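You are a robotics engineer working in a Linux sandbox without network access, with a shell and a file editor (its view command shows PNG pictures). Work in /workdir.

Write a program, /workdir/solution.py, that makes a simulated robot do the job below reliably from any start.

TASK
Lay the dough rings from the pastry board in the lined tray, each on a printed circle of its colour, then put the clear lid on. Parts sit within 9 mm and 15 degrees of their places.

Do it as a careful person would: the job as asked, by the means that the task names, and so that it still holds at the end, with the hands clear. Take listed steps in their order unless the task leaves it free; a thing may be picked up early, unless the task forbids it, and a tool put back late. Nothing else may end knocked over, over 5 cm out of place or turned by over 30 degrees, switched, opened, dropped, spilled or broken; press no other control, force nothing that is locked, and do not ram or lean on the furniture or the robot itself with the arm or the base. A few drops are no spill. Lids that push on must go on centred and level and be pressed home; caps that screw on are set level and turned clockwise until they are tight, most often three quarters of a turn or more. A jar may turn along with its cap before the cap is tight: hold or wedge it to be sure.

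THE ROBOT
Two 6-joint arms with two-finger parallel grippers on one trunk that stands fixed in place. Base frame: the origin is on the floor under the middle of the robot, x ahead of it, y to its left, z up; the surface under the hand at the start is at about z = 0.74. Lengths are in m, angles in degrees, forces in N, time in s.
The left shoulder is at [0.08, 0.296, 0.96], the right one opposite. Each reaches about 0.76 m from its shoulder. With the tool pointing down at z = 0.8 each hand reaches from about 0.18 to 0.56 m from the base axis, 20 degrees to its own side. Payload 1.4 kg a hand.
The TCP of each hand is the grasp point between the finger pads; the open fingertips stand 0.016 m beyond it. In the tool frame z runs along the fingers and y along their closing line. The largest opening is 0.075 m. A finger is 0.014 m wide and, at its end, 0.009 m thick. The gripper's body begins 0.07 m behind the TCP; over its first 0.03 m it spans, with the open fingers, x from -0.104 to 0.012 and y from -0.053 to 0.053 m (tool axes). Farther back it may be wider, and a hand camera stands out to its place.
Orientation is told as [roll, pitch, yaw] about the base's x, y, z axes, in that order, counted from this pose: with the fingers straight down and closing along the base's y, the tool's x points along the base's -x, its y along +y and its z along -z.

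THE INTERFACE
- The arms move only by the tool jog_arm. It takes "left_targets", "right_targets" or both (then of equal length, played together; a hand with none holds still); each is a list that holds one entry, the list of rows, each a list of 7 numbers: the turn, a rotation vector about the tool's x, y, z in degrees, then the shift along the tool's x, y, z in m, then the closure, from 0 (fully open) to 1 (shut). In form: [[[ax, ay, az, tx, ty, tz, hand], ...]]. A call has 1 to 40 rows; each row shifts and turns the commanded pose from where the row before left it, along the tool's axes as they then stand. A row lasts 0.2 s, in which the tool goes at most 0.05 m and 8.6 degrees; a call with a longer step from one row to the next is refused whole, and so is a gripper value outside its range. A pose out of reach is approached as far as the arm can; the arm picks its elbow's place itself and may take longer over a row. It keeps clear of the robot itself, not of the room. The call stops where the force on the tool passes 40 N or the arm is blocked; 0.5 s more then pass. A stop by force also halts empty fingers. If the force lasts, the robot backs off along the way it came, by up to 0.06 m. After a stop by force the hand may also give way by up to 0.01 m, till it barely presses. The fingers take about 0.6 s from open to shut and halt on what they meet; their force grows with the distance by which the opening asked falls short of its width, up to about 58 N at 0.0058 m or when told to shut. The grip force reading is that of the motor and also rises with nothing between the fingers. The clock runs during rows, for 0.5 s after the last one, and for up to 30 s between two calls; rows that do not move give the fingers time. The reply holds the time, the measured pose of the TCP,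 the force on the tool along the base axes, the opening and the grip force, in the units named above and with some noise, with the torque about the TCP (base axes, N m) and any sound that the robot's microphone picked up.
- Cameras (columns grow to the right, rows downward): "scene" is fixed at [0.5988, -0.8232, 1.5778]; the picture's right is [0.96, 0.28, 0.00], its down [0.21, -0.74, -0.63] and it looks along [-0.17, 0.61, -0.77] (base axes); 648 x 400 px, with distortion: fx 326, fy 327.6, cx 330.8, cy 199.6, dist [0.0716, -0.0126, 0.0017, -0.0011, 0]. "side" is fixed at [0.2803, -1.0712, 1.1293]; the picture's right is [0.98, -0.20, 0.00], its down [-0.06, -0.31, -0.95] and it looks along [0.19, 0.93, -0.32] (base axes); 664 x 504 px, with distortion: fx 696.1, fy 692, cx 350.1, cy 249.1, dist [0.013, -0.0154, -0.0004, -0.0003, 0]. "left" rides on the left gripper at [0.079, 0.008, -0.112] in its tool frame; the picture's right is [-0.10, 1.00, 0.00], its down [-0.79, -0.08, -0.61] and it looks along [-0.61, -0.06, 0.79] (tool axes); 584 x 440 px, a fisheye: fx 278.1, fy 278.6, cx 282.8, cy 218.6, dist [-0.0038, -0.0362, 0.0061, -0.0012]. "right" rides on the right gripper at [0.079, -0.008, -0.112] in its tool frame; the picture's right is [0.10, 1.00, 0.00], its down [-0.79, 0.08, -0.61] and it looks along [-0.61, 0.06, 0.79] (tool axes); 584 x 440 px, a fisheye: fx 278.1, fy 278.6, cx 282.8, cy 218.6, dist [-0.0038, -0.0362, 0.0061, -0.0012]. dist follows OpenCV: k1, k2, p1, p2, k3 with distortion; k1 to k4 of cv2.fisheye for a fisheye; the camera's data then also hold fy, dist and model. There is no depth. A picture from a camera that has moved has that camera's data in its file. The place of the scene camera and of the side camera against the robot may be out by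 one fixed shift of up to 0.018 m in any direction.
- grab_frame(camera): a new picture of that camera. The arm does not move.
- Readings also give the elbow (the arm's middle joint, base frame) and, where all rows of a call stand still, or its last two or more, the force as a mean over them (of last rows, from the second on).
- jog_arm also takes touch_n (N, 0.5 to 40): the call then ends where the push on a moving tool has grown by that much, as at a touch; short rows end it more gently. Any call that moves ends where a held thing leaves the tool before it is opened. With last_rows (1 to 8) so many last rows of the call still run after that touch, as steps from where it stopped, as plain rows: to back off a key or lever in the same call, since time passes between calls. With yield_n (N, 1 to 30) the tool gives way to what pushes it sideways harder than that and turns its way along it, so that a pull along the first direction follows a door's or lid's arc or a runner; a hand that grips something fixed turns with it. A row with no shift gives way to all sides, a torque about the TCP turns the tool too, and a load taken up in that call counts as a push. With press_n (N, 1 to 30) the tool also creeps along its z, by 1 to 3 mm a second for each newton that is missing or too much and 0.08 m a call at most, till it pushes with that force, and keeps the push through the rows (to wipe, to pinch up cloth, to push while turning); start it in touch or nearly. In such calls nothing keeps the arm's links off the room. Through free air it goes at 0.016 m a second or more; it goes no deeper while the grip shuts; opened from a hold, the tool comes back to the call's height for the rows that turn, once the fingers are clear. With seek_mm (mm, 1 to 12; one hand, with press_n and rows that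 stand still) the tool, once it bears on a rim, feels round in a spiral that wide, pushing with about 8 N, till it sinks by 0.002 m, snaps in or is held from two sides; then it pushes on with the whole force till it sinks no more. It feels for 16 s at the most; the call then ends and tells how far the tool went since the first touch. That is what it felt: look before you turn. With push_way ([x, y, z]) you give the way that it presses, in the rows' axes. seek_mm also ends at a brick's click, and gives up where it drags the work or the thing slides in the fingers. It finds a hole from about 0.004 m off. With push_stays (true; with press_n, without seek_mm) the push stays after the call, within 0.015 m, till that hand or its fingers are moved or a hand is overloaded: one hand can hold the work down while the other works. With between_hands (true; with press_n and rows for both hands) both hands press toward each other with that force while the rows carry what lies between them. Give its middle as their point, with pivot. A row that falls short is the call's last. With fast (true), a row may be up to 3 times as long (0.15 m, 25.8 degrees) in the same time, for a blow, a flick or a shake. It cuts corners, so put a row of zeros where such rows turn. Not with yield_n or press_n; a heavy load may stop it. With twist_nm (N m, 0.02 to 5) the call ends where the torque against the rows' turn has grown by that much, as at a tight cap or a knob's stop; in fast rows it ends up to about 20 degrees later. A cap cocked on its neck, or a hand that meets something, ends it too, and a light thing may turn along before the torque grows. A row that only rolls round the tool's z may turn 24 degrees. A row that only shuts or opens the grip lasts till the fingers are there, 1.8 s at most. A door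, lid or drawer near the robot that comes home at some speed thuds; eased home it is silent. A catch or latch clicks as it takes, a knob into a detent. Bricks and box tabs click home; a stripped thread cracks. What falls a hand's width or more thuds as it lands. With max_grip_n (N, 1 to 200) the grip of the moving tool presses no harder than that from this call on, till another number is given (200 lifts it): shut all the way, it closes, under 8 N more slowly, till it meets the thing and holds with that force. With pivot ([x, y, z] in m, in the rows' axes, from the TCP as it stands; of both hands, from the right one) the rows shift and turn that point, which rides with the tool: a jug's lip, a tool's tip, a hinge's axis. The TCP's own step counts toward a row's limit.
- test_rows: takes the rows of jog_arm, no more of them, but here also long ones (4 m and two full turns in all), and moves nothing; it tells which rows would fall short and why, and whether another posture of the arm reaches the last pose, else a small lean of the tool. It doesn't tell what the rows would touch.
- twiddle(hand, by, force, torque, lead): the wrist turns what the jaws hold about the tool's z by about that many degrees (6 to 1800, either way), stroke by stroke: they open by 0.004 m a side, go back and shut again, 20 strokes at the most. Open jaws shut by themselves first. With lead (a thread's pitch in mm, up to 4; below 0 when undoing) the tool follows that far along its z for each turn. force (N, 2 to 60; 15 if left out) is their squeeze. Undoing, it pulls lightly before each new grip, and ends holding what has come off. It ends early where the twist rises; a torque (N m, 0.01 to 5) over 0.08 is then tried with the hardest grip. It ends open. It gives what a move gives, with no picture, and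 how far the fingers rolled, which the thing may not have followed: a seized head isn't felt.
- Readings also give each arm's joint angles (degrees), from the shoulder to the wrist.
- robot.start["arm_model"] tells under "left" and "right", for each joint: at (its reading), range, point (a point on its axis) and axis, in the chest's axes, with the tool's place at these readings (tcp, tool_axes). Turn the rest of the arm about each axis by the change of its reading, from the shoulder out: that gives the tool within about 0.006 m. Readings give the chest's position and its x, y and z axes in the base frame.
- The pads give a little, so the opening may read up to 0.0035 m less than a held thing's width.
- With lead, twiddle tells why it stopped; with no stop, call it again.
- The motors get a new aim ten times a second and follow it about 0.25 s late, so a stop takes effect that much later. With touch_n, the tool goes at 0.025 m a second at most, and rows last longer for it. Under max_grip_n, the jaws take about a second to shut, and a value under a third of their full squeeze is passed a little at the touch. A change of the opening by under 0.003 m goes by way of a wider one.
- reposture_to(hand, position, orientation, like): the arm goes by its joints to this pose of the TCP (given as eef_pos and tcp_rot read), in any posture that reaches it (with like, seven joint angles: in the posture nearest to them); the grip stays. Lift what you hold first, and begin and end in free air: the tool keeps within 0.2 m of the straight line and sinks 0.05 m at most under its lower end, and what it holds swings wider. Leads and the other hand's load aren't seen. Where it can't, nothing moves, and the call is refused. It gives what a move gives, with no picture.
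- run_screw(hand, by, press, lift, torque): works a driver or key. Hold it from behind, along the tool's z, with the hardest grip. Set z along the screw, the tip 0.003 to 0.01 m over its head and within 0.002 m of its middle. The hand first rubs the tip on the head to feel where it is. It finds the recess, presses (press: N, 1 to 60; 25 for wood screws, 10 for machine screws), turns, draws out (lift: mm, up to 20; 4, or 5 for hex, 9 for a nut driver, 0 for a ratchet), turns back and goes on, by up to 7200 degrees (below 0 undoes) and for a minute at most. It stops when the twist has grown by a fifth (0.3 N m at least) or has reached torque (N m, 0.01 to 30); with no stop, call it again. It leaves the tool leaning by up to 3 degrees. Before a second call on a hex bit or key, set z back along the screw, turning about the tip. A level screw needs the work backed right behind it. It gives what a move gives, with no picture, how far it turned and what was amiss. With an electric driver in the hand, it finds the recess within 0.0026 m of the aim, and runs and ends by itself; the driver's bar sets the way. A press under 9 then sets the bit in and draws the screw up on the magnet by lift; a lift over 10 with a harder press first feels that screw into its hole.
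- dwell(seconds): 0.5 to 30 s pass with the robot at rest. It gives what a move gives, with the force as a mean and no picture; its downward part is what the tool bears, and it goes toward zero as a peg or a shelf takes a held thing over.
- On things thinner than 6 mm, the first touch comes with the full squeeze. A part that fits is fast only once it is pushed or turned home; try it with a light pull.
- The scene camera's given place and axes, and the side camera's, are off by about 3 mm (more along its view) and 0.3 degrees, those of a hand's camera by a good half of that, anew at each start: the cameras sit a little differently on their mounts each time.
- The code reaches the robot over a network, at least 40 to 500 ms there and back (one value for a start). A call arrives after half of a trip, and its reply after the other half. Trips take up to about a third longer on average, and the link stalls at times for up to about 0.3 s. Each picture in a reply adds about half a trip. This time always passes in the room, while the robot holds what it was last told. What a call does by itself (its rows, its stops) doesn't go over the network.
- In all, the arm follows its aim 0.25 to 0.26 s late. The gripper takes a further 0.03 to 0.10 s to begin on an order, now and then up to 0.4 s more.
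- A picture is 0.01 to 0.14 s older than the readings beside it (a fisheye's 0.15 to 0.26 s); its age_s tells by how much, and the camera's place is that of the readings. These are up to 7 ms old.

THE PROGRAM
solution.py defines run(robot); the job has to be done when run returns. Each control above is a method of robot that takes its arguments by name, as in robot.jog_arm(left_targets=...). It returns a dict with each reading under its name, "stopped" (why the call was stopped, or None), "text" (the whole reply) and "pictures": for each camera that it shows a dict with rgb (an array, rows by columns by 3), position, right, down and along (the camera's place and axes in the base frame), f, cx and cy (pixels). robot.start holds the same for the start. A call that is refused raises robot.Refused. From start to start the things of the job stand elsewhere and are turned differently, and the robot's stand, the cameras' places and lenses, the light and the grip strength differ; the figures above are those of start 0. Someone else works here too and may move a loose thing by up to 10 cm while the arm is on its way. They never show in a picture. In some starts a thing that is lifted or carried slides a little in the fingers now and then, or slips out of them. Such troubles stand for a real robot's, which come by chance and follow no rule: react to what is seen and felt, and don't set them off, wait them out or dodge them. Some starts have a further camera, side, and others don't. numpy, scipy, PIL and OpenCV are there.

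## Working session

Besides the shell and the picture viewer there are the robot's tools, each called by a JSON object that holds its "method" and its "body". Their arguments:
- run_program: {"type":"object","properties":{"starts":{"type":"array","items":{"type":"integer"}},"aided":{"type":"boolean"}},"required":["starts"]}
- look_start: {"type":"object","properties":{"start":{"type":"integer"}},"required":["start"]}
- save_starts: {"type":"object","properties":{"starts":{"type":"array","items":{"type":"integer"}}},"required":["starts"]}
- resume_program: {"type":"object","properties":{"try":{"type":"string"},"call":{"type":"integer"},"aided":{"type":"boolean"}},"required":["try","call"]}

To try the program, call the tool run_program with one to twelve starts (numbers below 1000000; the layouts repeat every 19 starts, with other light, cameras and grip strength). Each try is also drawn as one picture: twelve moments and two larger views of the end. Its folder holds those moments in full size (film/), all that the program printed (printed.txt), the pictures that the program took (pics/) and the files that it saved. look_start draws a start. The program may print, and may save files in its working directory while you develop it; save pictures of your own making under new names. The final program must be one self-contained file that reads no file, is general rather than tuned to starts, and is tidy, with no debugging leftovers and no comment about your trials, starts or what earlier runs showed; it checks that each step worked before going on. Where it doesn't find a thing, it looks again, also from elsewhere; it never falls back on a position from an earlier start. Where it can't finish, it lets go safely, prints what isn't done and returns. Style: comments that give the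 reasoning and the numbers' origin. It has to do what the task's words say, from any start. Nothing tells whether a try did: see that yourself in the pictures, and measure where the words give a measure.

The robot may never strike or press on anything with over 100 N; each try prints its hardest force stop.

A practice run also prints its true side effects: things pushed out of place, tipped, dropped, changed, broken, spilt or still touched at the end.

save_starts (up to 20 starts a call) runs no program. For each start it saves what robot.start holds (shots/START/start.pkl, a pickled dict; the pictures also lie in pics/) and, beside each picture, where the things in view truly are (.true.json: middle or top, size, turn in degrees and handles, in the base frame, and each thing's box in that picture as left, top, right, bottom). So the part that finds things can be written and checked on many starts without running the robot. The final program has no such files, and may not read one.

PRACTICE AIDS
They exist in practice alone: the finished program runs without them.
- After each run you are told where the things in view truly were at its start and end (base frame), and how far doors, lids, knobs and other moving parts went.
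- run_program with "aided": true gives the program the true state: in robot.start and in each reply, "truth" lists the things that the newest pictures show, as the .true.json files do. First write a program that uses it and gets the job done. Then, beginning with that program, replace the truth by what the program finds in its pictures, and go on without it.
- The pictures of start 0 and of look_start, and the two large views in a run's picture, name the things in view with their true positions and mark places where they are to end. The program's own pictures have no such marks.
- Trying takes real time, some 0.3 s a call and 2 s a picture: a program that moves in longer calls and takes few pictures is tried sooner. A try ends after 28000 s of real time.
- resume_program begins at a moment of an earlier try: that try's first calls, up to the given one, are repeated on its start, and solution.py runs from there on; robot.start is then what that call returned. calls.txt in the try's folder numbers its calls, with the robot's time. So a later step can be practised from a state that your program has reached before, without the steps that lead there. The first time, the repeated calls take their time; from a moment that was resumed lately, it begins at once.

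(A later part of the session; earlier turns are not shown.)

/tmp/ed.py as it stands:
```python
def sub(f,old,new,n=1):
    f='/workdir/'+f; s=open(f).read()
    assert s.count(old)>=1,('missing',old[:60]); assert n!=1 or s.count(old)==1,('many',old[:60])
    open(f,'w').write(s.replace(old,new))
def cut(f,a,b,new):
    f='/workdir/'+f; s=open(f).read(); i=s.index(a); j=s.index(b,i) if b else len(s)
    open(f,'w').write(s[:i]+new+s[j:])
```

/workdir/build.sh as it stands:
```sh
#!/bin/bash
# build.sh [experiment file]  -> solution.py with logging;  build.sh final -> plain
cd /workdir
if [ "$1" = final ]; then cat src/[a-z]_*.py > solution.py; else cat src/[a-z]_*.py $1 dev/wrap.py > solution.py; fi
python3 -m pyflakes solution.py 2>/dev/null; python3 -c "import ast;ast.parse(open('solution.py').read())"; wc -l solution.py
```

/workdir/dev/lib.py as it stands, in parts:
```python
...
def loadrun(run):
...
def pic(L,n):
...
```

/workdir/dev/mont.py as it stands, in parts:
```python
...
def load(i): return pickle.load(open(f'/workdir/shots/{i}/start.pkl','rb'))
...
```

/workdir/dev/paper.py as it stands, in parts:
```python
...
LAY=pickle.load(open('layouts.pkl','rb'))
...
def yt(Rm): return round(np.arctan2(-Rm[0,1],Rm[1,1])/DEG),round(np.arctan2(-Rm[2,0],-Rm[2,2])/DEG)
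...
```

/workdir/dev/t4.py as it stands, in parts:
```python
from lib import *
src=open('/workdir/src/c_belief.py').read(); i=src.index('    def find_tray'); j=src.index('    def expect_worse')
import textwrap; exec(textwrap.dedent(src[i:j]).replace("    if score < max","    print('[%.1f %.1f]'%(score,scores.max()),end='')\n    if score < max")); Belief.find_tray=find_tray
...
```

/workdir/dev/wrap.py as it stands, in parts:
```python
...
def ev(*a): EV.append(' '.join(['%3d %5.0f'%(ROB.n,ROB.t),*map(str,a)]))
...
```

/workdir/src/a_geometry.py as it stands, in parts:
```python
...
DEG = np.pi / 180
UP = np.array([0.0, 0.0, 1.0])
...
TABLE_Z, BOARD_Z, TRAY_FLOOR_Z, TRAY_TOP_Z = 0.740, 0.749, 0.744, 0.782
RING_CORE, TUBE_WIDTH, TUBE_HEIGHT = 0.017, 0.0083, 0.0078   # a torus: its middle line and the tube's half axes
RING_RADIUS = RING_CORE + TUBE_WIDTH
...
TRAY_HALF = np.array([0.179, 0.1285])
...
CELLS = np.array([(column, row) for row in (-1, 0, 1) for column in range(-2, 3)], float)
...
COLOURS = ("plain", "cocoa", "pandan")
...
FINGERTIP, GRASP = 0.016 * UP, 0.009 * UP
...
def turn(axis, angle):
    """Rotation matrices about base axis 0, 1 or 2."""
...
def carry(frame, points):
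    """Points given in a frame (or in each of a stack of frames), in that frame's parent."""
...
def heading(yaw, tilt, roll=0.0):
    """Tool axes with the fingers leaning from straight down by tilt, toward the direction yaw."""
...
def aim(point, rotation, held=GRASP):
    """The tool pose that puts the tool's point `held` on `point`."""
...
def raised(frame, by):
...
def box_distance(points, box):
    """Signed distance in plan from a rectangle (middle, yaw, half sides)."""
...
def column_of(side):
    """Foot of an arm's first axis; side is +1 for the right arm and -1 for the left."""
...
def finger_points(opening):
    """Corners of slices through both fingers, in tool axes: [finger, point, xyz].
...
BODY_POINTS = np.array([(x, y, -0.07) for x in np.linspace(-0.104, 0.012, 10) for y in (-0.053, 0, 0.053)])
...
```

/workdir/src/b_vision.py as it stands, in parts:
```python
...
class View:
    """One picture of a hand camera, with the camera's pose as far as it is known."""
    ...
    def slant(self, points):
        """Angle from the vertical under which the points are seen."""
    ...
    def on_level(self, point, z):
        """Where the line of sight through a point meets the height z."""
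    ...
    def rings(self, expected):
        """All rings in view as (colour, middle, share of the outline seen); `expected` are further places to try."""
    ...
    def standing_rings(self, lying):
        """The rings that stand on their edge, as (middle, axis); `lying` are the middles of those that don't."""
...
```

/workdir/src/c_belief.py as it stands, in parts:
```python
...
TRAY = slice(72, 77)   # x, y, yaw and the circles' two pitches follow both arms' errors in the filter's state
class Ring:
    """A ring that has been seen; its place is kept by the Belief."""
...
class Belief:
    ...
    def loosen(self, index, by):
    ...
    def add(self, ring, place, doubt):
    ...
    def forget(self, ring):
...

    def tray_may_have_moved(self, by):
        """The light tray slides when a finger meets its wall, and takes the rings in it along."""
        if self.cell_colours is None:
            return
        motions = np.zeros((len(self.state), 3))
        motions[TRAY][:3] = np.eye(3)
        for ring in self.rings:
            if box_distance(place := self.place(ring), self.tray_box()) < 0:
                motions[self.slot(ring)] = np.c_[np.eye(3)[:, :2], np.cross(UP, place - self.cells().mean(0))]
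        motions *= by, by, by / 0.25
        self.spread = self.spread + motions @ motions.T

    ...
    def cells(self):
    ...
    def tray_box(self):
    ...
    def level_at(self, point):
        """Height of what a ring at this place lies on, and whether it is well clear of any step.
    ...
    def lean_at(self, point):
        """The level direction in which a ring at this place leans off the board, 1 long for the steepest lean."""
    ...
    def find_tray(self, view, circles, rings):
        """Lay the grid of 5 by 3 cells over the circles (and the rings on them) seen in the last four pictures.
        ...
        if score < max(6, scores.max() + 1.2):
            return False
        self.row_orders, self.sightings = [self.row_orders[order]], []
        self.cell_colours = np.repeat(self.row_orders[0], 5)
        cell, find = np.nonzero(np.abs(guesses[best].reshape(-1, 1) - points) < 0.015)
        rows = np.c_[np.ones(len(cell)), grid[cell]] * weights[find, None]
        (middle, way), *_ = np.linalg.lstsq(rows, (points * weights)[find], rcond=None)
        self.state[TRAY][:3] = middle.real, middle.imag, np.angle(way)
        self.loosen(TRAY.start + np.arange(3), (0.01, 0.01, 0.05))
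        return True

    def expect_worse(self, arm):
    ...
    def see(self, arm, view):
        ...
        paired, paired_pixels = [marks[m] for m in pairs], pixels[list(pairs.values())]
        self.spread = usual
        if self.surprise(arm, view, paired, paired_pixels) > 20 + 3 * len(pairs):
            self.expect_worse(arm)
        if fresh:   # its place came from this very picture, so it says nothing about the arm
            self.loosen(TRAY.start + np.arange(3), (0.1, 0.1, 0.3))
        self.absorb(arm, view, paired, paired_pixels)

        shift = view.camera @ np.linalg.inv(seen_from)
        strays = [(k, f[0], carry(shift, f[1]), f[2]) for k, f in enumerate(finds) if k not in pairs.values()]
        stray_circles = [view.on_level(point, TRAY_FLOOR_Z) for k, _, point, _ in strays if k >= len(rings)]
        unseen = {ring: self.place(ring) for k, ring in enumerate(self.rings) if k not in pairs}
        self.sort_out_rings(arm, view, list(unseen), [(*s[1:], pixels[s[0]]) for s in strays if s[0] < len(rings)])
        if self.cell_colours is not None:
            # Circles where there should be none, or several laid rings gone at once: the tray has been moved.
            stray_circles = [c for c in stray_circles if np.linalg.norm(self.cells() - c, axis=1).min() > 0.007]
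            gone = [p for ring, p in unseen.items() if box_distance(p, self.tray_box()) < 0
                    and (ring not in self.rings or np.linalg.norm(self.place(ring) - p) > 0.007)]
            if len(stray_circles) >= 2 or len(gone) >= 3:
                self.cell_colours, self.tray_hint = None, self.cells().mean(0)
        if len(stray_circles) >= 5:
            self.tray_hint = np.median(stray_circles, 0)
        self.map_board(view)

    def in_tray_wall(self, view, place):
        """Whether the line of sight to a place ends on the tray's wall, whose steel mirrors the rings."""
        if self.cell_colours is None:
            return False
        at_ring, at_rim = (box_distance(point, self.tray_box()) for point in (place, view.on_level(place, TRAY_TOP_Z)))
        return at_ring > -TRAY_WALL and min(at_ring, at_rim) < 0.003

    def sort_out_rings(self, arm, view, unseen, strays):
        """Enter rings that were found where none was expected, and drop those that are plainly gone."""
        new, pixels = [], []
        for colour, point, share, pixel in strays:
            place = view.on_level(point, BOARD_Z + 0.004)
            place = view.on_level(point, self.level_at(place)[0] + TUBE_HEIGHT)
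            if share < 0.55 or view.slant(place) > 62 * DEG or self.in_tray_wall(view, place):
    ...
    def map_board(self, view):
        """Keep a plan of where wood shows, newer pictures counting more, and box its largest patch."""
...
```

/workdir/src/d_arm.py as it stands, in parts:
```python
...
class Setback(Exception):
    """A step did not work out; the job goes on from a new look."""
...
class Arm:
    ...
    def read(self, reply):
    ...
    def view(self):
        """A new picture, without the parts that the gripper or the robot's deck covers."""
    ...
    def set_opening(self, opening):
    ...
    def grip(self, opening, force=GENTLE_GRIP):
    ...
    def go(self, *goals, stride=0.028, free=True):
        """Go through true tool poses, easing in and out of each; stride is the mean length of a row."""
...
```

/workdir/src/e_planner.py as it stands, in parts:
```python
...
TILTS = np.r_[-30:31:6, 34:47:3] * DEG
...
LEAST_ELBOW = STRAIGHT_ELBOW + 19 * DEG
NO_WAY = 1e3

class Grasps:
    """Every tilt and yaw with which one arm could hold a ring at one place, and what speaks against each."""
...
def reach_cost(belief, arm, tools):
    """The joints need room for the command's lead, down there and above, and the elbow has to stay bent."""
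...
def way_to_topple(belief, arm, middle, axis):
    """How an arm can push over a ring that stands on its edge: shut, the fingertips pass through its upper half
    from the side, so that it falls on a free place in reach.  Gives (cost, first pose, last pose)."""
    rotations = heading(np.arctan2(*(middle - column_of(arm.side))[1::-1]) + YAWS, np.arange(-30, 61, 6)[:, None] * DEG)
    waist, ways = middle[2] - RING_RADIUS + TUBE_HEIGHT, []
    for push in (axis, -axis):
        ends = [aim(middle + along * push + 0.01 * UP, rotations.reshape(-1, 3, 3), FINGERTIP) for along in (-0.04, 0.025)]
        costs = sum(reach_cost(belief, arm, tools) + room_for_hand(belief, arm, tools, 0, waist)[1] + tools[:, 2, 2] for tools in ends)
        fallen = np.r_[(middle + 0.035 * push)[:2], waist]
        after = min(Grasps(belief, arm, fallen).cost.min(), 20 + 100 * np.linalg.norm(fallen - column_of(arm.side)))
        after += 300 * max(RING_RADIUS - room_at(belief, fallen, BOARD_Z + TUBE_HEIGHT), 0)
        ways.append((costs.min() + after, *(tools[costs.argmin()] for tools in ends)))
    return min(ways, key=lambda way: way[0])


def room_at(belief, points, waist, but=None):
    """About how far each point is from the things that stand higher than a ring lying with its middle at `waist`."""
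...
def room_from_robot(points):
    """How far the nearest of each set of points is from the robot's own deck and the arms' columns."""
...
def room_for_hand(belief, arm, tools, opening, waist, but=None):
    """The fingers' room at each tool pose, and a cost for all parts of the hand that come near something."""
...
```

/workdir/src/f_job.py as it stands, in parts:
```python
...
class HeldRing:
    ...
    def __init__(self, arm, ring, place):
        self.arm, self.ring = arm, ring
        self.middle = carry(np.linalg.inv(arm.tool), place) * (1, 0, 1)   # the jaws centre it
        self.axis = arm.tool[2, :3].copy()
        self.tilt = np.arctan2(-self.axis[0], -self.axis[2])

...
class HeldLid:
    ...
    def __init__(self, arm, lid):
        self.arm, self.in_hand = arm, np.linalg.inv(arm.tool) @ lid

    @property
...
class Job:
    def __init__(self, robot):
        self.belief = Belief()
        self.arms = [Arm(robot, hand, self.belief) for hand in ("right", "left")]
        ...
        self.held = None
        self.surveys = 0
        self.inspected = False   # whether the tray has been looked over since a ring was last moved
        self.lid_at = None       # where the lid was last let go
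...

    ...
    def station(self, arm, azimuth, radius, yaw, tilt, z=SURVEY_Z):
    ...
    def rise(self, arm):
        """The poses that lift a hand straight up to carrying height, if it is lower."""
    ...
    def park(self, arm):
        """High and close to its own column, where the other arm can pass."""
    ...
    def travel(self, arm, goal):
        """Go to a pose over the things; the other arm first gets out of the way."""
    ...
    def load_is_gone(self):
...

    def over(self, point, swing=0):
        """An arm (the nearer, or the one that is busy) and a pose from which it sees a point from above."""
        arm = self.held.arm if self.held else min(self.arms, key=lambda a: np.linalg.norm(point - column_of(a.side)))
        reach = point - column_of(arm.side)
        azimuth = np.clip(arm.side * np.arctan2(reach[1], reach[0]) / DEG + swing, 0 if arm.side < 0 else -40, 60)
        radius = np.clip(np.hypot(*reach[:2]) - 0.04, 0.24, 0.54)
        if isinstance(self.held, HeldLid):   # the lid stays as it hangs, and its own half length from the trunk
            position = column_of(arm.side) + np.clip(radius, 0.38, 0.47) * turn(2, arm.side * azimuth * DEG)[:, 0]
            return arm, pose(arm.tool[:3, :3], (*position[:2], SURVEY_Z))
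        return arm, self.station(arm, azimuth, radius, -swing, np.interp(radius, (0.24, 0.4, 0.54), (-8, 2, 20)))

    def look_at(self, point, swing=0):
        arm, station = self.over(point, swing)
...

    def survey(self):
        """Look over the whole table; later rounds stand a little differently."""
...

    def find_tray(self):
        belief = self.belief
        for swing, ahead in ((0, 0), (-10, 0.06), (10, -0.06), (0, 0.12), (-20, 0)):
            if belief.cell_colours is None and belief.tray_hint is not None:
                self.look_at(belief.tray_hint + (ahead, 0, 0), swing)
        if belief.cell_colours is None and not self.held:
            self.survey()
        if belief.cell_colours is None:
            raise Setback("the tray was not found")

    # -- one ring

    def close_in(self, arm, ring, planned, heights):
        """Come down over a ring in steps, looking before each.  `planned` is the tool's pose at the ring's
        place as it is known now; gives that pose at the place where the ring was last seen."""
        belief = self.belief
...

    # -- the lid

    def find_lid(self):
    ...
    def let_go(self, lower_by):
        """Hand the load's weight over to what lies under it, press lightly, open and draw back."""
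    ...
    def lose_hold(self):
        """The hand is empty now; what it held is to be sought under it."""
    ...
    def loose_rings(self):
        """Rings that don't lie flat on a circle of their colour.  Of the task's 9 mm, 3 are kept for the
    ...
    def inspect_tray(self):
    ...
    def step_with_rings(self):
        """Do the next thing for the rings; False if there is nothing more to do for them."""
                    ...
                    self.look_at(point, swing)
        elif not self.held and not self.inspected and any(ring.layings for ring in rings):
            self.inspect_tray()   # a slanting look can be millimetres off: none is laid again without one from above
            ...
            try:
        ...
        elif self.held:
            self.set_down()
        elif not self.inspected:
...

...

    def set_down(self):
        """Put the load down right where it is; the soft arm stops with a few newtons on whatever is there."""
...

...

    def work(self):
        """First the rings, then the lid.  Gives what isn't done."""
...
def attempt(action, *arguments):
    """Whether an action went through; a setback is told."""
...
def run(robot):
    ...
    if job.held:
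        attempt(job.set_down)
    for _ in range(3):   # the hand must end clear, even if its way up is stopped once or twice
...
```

```bash
cd /workdir/dev; export OMP_NUM_THREADS=1; cat > t12.py <<'E'
from lib import *
import re
for run in sys.argv[1:]:
    L=loadrun(run); S=L['snap']; ev=open(f'/workdir/runs/{run}/events.txt').read()
    print('==',run,[l[:60] for l in ev.split('\n') if 'SHOVE' in l]); out=[]
    for i,s in enumerate(S):
        if i<11: continue
        p=pic(L,s['n']); v=View(p,s['grey'],s['cam']); v.clear=np.unpackbits(s['clear'])[:v.clear.size].reshape(v.clear.shape).astype(np.float32)
        C=s['cells']; d=C[1]-C[0]; box=(C.mean(0)[:2],np.arctan2(d[1],d[0]),TRAY_HALF)
        w=[]
        for c,m,sh in v.rings([]):
            q=v.on_level(m,.752); bd=box_distance(q,box)
            if -.02<bd<.012 and sh>.6 and v.slant(q)<62*DEG: w.append('%d:%.2f'%(c,sh))
        if w: out.append(f"{s['n']}[{' '.join(w)}]")
    print(*out)
E
(python3 t12.py 020_start125 020_start114 020_start115 020_start116 > /tmp/o1 &  python3 t12.py 020_start124 020_start122 020_start129 020_start119 > /tmp/o2; wait); cat /tmp/o1 /tmp/o2
```

```text
== 020_start125 [' 54    94 SHOVE [-70.8 -14.3] -3.5766231242795428', '287   499 SHOVE [-58.7   0. ] 0.0', '538   975 SHOVE [-58.7   0. ] 0.0']
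60[1:0.60] 300[1:0.83] 302[0:0.69] 304[2:0.73] 308[2:0.81] 323[1:0.90] 325[0:0.62 1:0.94 2:0.73] 330[0:0.60] 332[0:0.62 1:0.67 2:0.73] 347[0:0.67 1:0.71 2:0.73] 361[0:0.85 1:0.81 2:0.77] 363[0:0.69 1:0.85 2:0.67] 365[0:0.67 1:0.83 2:0.81] 369[1:0.62 2:0.73] 395[0:0.62] 397[1:0.73 2:0.73] 424[0:0.67 1:0.92] 426[0:0.65 1:0.92 2:0.71] 456[0:0.71] 458[0:0.62 1:0.81 2:0.75] 462[2:0.73] 464[1:0.85 2:0.75] 466[0:0.71 1:0.88] 468[1:0.88] 477[2:0.67] 479[0:0.62 1:0.85 2:0.71] 481[1:0.94] 488[1:0.79 2:0.79] 492[1:0.85 2:0.73] 497[1:0.85] 499[2:0.75] 501[1:0.81 2:0.62] 503[0:0.67 1:0.92 2:0.67] 505[0:0.62 1:0.92 2:0.62] 510[2:0.75] 512[0:0.88 1:0.73 2:0.77] 514[0:0.62 1:0.88 2:0.67] 516[0:0.60 1:0.88] 527[0:0.65 1:0.92 2:0.75] 529[0:0.60 1:0.85] 532[0:0.79 1:0.90 2:0.73] 534[0:0.81 1:0.96 2:0.77] 540[0:0.65 1:0.92] 542[0:0.69 1:0.92]
== 020_start114 [' 52    95 SHOVE [ 14.  -50.1] 0.0', '249   454 SHOVE [47.2 -8.8] 7.987255629627354', '375   693 SHOVE [-21.8  -1.8] 0.0']

== 020_start115 [' 69   132 SHOVE [-42.   -3.1] 7.138073697576747', '197   389 SHOVE [-20.2  -1.3] 0.0', '357   728 SHOVE [ 55.4 -43.3] 0.0']
75[1:0.69] 77[1:0.60] 359[0:0.69 0:0.65] 361[0:0.65]
== 020_start116 [' 37    77 SHOVE [-20.3 -54. ] 0.0', '237   486 SHOVE [-58.7   0. ] 0.0', '419   875 SHOVE [58.7  0. ] 0.0']
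250[2:0.79] 252[0:0.60] 254[0:0.73 1:0.79] 256[0:0.62] 258[2:0.73] 297[0:0.67] 299[0:0.60 1:0.75 2:0.75] 336[0:0.69] 338[0:0.62 1:0.71 2:0.73] 342[2:0.75] 344[0:0.71 1:0.85] 346[0:0.62 1:0.85 2:0.75] 348[0:0.71 1:0.83 2:0.81] 357[2:0.73] 359[0:0.73 1:0.88 2:0.71] 361[0:0.67 1:0.90] 364[2:0.75] 366[2:0.73] 368[1:0.75] 372[0:0.69 1:0.81 2:0.73] 377[1:0.85] 379[1:0.75] 381[1:0.85 2:0.73] 383[1:0.83 2:0.73] 385[0:0.62 1:0.71 2:0.73] 390[1:0.77 2:0.73] 392[0:0.65 2:0.69] 394[0:0.73 1:0.83 2:0.77] 396[0:0.65 1:0.85] 407[0:0.67 1:0.85 2:0.71] 409[0:0.62 1:0.73 2:0.73] 412[0:0.73 1:0.88] 414[1:0.90 2:0.79] 505[2:0.62] 509[2:0.62 2:0.79 2:0.67 2:0.60] 511[2:0.65 2:0.60]
== 020_start124 [' 90   177 SHOVE [-21.  -51.5] 7.6952716619419075', '256   488 SHOVE [-60.3 -38.8] 7.302036888375643', '431   825 SHOVE [-43.3 -37.9] 6.556103047335329']
433[0:0.90 1:0.88] 435[0:0.90 1:0.92]
== 020_start122 [' 83   160 SHOVE [-46.8 -67.9] 0.2727520849638463', '220   424 SHOVE [50.9 -4.5] 0.0', '682  1357 SHOVE [-48.  -45.3] 0.0']
85[1:0.62 2:0.67] 89[2:0.75] 95[2:0.75] 366[1:0.81] 368[1:0.79] 410[1:0.73] 412[1:0.75] 684[0:0.77 0:0.73 1:0.79] 686[0:0.69 1:0.77]
== 020_start129 [' 53   107 SHOVE [-48.3 -39.6] 1.1889264071852956', '204   415 SHOVE [-68.7 -47.2] 0.0', '404   854 SHOVE [-22.4 -65.4] 0.0']
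55[1:0.77] 226[1:0.73] 406[0:0.77 0:0.71] 408[0:0.77 0:0.71]
== 020_start119 [' 37    68 SHOVE [ 47.7 -26.2] 0.0', '213   373 SHOVE [-58.7   0. ] 0.0', '396   725 SHOVE [58.7  0. ] 0.0']
235[0:0.67] 398[1:0.65] 400[1:0.67] 449[2:0.65 2:0.65 2:0.69 2:0.75] 467[2:0.65 2:0.69 2:0.67 2:0.60] 469[2:0.62 2:0.69 2:0.75 2:0.60] 471[2:0.67 2:0.65] 489[2:0.65 2:0.71 2:0.65] 491[2:0.60 2:0.60 2:0.62]
```

```bash
cd /workdir; cat > /tmp/p1.py <<'E'
exec(open('/tmp/ed.py').read())
B='src/c_belief.py'; J='src/f_job.py'
cut(B,'''        shift = view.camera @ np.linalg.inv(seen_from)''','    def in_tray_wall(','''        shift = view.camera @ np.linalg.inv(seen_from)
        strays = [(k, f[0], carry(shift, f[1]), f[2]) for k, f in enumerate(finds) if k not in pairs.values()]
        stray_rings = [(*stray, pixels[k]) for k, *stray in strays if k < len(rings)]
        stray_circles = [view.on_level(point, TRAY_FLOOR_Z) for k, _, point, _ in strays if k >= len(rings)]
        unseen = {ring: self.place(ring) for k, ring in enumerate(self.rings) if k not in pairs}
        self.sort_out_rings(arm, view, list(unseen), stray_rings)
        if self.cell_colours is not None and self.tray_has_moved(view, stray_rings, stray_circles, unseen):
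            self.forget_rings_in_tray()
            self.cell_colours, self.tray_hint = None, self.cells().mean(0)
        if self.cell_colours is None and len(stray_circles) >= 5:
            self.tray_hint = np.median(stray_circles, 0)
        if len(self.rings) >= len(CELLS):
            self.standing = None
        else:
            standing = view.standing_rings([carry(shift, middle) for _, middle, _ in rings])
            self.standing = next((ring for ring in standing if not self.in_tray_wall(view, ring[0])), self.standing)
        self.map_board(view)

    def tray_has_moved(self, view, stray_rings, stray_circles, unseen):
        """It has if circles show off the grid, or rings where its rim should be, or if several laid rings are gone at once."""
        box = self.tray_box()
        off_grid = sum(np.linalg.norm(self.cells() - circle, axis=1).min() > 0.007 for circle in stray_circles)
        on_rim = sum(share > 0.6 and -0.02 < box_distance(view.on_level(point, TRAY_FLOOR_Z + TUBE_HEIGHT), box) < 0.008
                     for _, point, share, _ in stray_rings)
        gone = sum(box_distance(place, box) < 0 and (ring not in self.rings or np.linalg.norm(self.place(ring) - place) > 0.007)
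                   for ring, place in unseen.items())
        return off_grid + on_rim >= 2 or gone >= 3

''')
sub(B,'''    def tray_may_have_moved(self, by):''','''    def forget_rings_in_tray(self):
        for ring in [ring for ring in self.rings if box_distance(self.place(ring), self.tray_box()) < 0.003]:
            self.forget(ring)

    def tray_may_have_moved(self, by):''')
sub(B,'''        self.loosen(TRAY.start + np.arange(3), (0.01, 0.01, 0.05))
        return True''','''        self.loosen(TRAY.start + np.arange(3), (0.01, 0.01, 0.05))
        self.forget_rings_in_tray()   # they are entered anew, now that they can be told from their mirror images
        return True''')
sub('src/e_planner.py','middle + along * push + 0.01 * UP','middle + along * push')
sub('src/e_planner.py','''shut, the fingertips pass through its upper half
    from the side, so that it falls on a free place in reach.  Gives (cost, first pose, last pose)."""''','''the fingertips go along its axis,
    to the side where it falls on a free place in reach.  Gives (cost, first pose, last pose, arm)."""''')
sub('src/e_planner.py','''*(tools[costs.argmin()] for tools in ends)))''','''*(tools[costs.argmin()] for tools in ends), arm))''')
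sub('src/e_planner.py','room_for_hand(belief, arm, tools, 0, waist)','room_for_hand(belief, arm, tools, NEARLY_SHUT, waist)')
sub('src/e_planner.py','NO_WAY = 1e3','NEARLY_SHUT = 0.005\nNO_WAY = 1e3')
cut(J,'    def over(self','    def look_at(','''    def over(self, point, swing=0):
        """The nearer arm, and a pose from which it sees a point from above."""
        arm = min(self.arms, key=lambda arm: np.linalg.norm(point - column_of(arm.side)))
        reach = point - column_of(arm.side)
        azimuth = np.clip(arm.side * np.arctan2(reach[1], reach[0]) / DEG + swing, 0 if arm.side < 0 else -40, 60)
        radius = np.clip(np.hypot(*reach[:2]) - 0.04, 0.24, 0.54)
        return arm, self.station(arm, azimuth, radius, -swing, np.interp(radius, (0.24, 0.4, 0.54), (-8, 2, 20)))

''')
cut(J,'    def find_tray(self):','    # -- one ring','''    def find_tray(self):
        """Seek the tray where it last was, then all round; with an empty hand, which hides least."""
        belief = self.belief
        if self.held:
            self.put_back()
        for swing, ahead in ((0, 0), (-10, 0.06), (10, -0.06), (0, 0.12), (-20, 0)):
            if belief.cell_colours is None and belief.tray_hint is not None:
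                self.look_at(belief.tray_hint + (ahead, 0, 0), swing)
        if belief.cell_colours is None:
            self.survey()
        if belief.cell_colours is None:
            raise Setback("the tray was not found")
        self.inspect_tray()

''')
sub(J,'''        self.arm, self.ring = arm, ring
''','''        self.arm, self.ring, self.taken_at = arm, ring, arm.tool
''')
sub(J,'''        self.arm, self.in_hand = arm, np.linalg.inv(arm.tool) @ lid
''','''        self.arm, self.in_hand, self.taken_at = arm, np.linalg.inv(arm.tool) @ lid, arm.tool
''')
cut(J,'    def set_down(self):','    def work(self):','''    def put_back(self):
        """Set the load down where it was taken; the soft arm stops with a few newtons on whatever is there."""
        held = self.held
        attempt(self.travel, held.arm, raised(held.taken_at, 0.07))
        middle = carry(held.arm.tool, held.middle)
        self.let_go(middle[2] - self.belief.level_at(middle)[0] - TUBE_HEIGHT)

    def recover(self):
        """After a setback: learn whether the hand still holds its load, and lift it clear."""
        arm = self.active or self.arms[0]
        arm.read(arm.robot.dwell(seconds=1))
        if self.load_is_gone():
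            self.lose_hold()
        elif arm.closure == 1 and not self.held:   # stopped as the jaws shut: they must not take anything along
            attempt(arm.grip, arm.opening + 0.01)
        attempt(arm.go, *self.rise(arm))

''')
sub(J,'''            self.set_down()''','''            self.put_back()''')
sub(J,'attempt(job.set_down)','attempt(job.put_back)')
sub(J,'''    # -- the lid
''','''    def topple(self):
        """Push over the ring that stands on its edge; the next look shows where it has fallen."""
        belief = self.belief
        (middle, axis), belief.standing = belief.standing, None
        self.pushes += 1
        cost, first, last, arm = min((way_to_topple(belief, arm, middle, axis) for arm in self.arms), key=lambda way: way[0])
        if cost >= NO_WAY:
            raise Setback("a ring stands on its edge, out of reach")
        arm.set_opening(NEARLY_SHUT)
        self.travel(arm, raised(first, 0.055))
        belief.lost_at = last[:3, 3]
        arm.go(first, last, stride=0.01, free=False)

    # -- the lid
''')
sub(J,'''        self.surveys = 0
''','''        self.surveys = self.pushes = 0
''')
sub(J,'''        elif not self.held and not self.inspected and any(''','''        elif belief.standing and not self.held and self.pushes < 6:
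            self.topple()
        elif not self.held and not self.inspected and any(''')
E
python3 /tmp/p1.py; cat > dev/e8.py <<'E'

# stand rings on their edge, then let the job's own steps find and topple them
def run(robot):
    rng=np.random.default_rng(int(robot.start['left_eef_pos'][0]*1e4))
    job=Job(robot); job.survey(); B=job.belief
    for k in range(4):
        opts=[]
        for arm in job.arms:
            for r in job.loose_rings():
                tc=np.where(TILTS>42*DEG,0,NO_WAY); c=Grasps(B,arm,B.place(r),r).best(tc)[0]
                if c<12: opts.append((c+rng.uniform(0,6),arm,r,tc))
        if not opts: break
        _,arm,ring,tc=min(opts,key=lambda o:o[0])
        if not attempt(job.pick,arm,ring,tc): job.recover(); continue
        h=job.held; best=None
        for _ in range(1500):
            p=np.array([rng.uniform(.25,.55),rng.uniform(-.02,.4),0]); lev,flat=B.level_at(p)
            if not flat or box_distance(p,B.tray_box())<.04: continue
            p[2]=lev+RING_RADIUS; reach=p-column_of(arm.side)
            R=heading(np.arctan2(reach[1],reach[0])+rng.uniform(-80,80)*DEG,h.tilt-87*DEG); T=aim(p,R,h.middle)
            if reach_cost(B,arm,T[None])[0]>3: continue
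            pts=carry(T,np.r_[finger_points(.07).reshape(-1,3),BODY_POINTS])
            if room_at(B,pts,.748).min()<.003 or room_at(B,p-.02*UP,.757)<.035 or room_from_robot(pts)<.03: continue
            best=T; break
        if best is None: print('no place'); job.put_back(); job.step_with_rings(); continue
        def stand():
            job.travel(arm,raised(best,.06)); arm.go(raised(best,.004),stride=.012); arm.go(raised(best,-.003),stride=.006,free=False); arm.grip(.07); job.lose_hold(); arm.go(raised(arm.tool,.07),stride=.012)
        if not attempt(stand): job.recover()
        if job.held: job.put_back()
        t=robot.grab_frame(camera='scene'); st=[np.round(np.array(x['centre'])*1000) for x in t['truth'] if 'ring' in x['name'] and x['centre'][2]>.762]
        ev('STOOD',p*1000,best[:3,:3]@h.axis,st); n0=job.pushes
        for i in range(8):
            if len(B.rings)>=15 and B.lost_at is None: break
            if B.lost_at is not None or B.standing: 
                if not attempt(job.step_with_rings): job.recover()
            elif i<6: job.survey()
        t=robot.grab_frame(camera='scene'); st2=[np.round(np.array(x['centre'])*1000) for x in t['truth'] if 'ring' in x['name'] and x['centre'][2]>.762]
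        print('%.0f'%ROB.t,COLOURS[ring.colour],'standing',*st,'pushes',job.pushes-n0,'steps',i,'rings',len(B.rings),'still',*st2); job.pushes=0
    job.park(job.active)
E
cat >> dev/wrap.py <<'E'
_tp=Job.topple
def _tp2(s):
    ev('TOPPLE',s.belief.standing[0]*1000,s.belief.standing[1]); _tp(s)
Job.topple=_tp2
E
./build.sh dev/e8.py; cd dev; cat paper.py | head -60
```

```text
1993 solution.py
from lib import *
LAY=pickle.load(open('layouts.pkl','rb'))
class R: pass
def board_for(l):
    P=np.array([p for c,p in l['rings']]); on=P[:,2]>.752; best=None
    tx,ty=l['tray'][0][:2]
    for x in np.arange(.25,.65,.004):
        for y in np.arange(ty+.282,ty+.36,.004):
            d=box_distance(P,(np.array([x,y]),0,np.array([.15,.15])))
            s=min((-d[on]).min()+.005,(d[~on]-.026).min(),0.004)-.02*abs(x-(tx-.05))-.02*abs(y-ty-.30)
            if best is None or s>best[0]: best=s,(np.array([x,y]),0.,np.array([.15,.15]))
    return best[1]
def yt(Rm): return round(np.arctan2(-Rm[0,1],Rm[1,1])/DEG),round(np.arctan2(-Rm[2,0],-Rm[2,2])/DEG)
def sim(i,verbose):
    l=LAY[i]; r=R(); r.start=pickle.load(open(f'/workdir/shots/{i}/start.pkl','rb')); job=Job(r); B=job.belief
    B.cell_colours=np.repeat([2,1,0],5); B.state[TRAY][:3]=*l['tray'][0][:2],(l['tray'][1]+90)*DEG; B.board=board_for(l)
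    for c,p in l['rings']: B.add(Ring(c),np.array(p),.001)
    out=[]; 
    for k in range(45):
        t=time.time(); m=job.plan(job.loose_rings())
        if m is None: break
        f=m[2]; ring=m[1]; p=B.place(ring); arm=f.args[0]; job.active=arm
        if f.func.__name__=='draw_nearer':
            q=carry(f.args[3],f.args[5])*(1,1,0)+p[2]*UP; c=way_to_draw(B,arm,ring)[0]
            out.append((c,f'D{arm.hand[0]} {(p[:2]*1000).round()}->{(q[:2]*1000).round()} {c:.1f} {Rotation.from_matrix(f.args[2][:3,:3]).as_euler("ZYZ",degrees=True).round()} {Rotation.from_matrix(f.args[3][:3,:3]).as_euler("ZYZ",degrees=True).round()} op {f.args[4]} q3 {B.readings_for(arm.side,f.args[2])[2]/DEG:.0f} {time.time()-t:.0f}s','D'))
            B.forget(ring)
        else:
            _,_,tc,cell,place=f.args; g=Grasps(B,arm,p,ring); c,Rm,o=g.best(tc); tilt=np.arctan2(-Rm[2,0],-Rm[2,2]); c1=c-tc[np.abs(TILTS-tilt).argmin()]
            B.forget(ring); q=place if cell is None else job.seat_of(cell)
            c2,R2,o2,fl=min([(*Grasps(B,arm,q+f*UP).best(tilt_change_cost(TILTS,tilt)),f) for f in FALLS],key=lambda w:w[0]+((w[3]-FALLS[0])/.004)**2)
            out.append((max(c1,c2),f'{arm.hand[0]} {(p[:2]*1000).round()} {c1:.1f}{yt(Rm)} q3 {B.readings_for(arm.side,aim(p,Rm))[2]/DEG:.0f} -> {cell} {(q[:2]*1000).round()} {c2:.1f}{yt(R2)} {fl}','R' if cell is None else 'L'))
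        B.add(ring,q,.001)
    print(i,''.join(o[2] for o in out),'left',[(B.place(r)[:2]*1000).round() for r in job.loose_rings()],'board',B.board[0])
    for c,s,_ in out:
        if c>verbose or s[0]=='D': print('     ',s)
if __name__=='__main__':
    for i in map(int,sys.argv[2:]): sim(i,float(sys.argv[1]))
```

```bash
cd /workdir/dev; export OMP_NUM_THREADS=1; cat > /tmp/q.py <<'E'
import sys,os; sys.path.insert(0,'/workdir/dev'); os.chdir('/workdir/dev')
from paper import *
i=11; l=LAY[i]; r=R(); r.start=pickle.load(open(f'/workdir/shots/{i}/start.pkl','rb')); job=Job(r); B=job.belief
B.cell_colours=np.repeat([2,1,0],5); B.state[TRAY][:3]=*l['tray'][0][:2],(l['tray'][1]+90)*DEG; B.board=(np.array([.45,.215]),0.,np.array([.15,.15]))
for c,p in l['rings']:
    if abs(p[1]-.368)>.005: B.add(Ring(c),np.array(p),.001)
print(B.lean_at(np.array([.374,.368,.756])),B.level_at(np.array([.374,.368,.756])))
for arm in job.arms:
    c,Rm,o=Grasps(B,arm,np.array([.374,.368,.756])).best(0*TILTS); print(c,yt(Rm),o)
for m,a in (((.41,.373,.77),105),((.72,.2,.77),120),((.74,.25,.77),0),((.76,.25,.77),90),((.25,.1,.77),30),((.5,-.1,.77),30),((.83,.18,.77),120)):
    for arm in job.arms:
        t=time.time(); c,f,la,_=way_to_topple(B,arm,np.array(m),turn(2,a*DEG)[:,0]); print(m,a,arm.hand,round(c,1),carry(f,FINGERTIP)*1000,carry(la,FINGERTIP)*1000,yt(f[:3,:3]),round(time.time()-t,2))
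E
python3 /tmp/q.py
```

```text
[0. 1. 0.] (np.float64(0.7481), False)
1000.1633716728805 (89, 12) 0.056600000000000004
1.5211576665960522 (84, 12) 0.0726
(0.41, 0.373, 0.77) 105 right 2096.7 [399.65 411.64 770.  ] [416.47 348.85 770.  ] (-9, -6) 0.11
(0.41, 0.373, 0.77) 105 left -1.9 [420.35 334.36 770.  ] [403.53 397.15 770.  ] (-18, 0) 0.16
(0.72, 0.2, 0.77) 120 right 2103.0 [700.   234.64 770.  ] [732.5  178.35 770.  ] (-35, 0) 0.1
(0.72, 0.2, 0.77) 120 left 2.0 [740.   165.36 770.  ] [707.5  221.65 770.  ] (-27, 54) 0.09
(0.74, 0.25, 0.77) 0 right 2105.3 [780. 250. 770.] [715. 250. 770.] (-33, 0) 0.09
(0.74, 0.25, 0.77) 0 left 15.8 [780. 250. 770.] [715. 250. 770.] (-16, 60) 0.1
(0.76, 0.25, 0.77) 90 right 2107.3 [760. 290. 770.] [760. 225. 770.] (-34, 0) 0.09
(0.76, 0.25, 0.77) 90 left 96.3 [760. 290. 770.] [760. 225. 770.] (-4, 54) 0.09
(0.25, 0.1, 0.77) 30 right 1.2 [215.36  80.   770.  ] [271.65 112.5  770.  ] (-7, -12) 0.11
(0.25, 0.1, 0.77) 30 left -1.5 [215.36  80.   770.  ] [271.65 112.5  770.  ] (-10, 0) 0.13
(0.5, -0.1, 0.77) 30 right -1.9 [534.64 -80.   770.  ] [ 478.35 -112.5   770.  ] (-12, 18) 0.11
(0.5, -0.1, 0.77) 30 left -1.1 [534.64 -80.   770.  ] [ 478.35 -112.5   770.  ] (-54, 36) 0.1
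(0.83, 0.18, 0.77) 120 right 2111.0 [810.   214.64 770.  ] [842.5  158.35 770.  ] (-40, 0) 0.08
(0.83, 0.18, 0.77) 120 left 2096.6 [850.   145.36 770.  ] [817.5  201.65 770.  ] (-81, 0) 0.08
```

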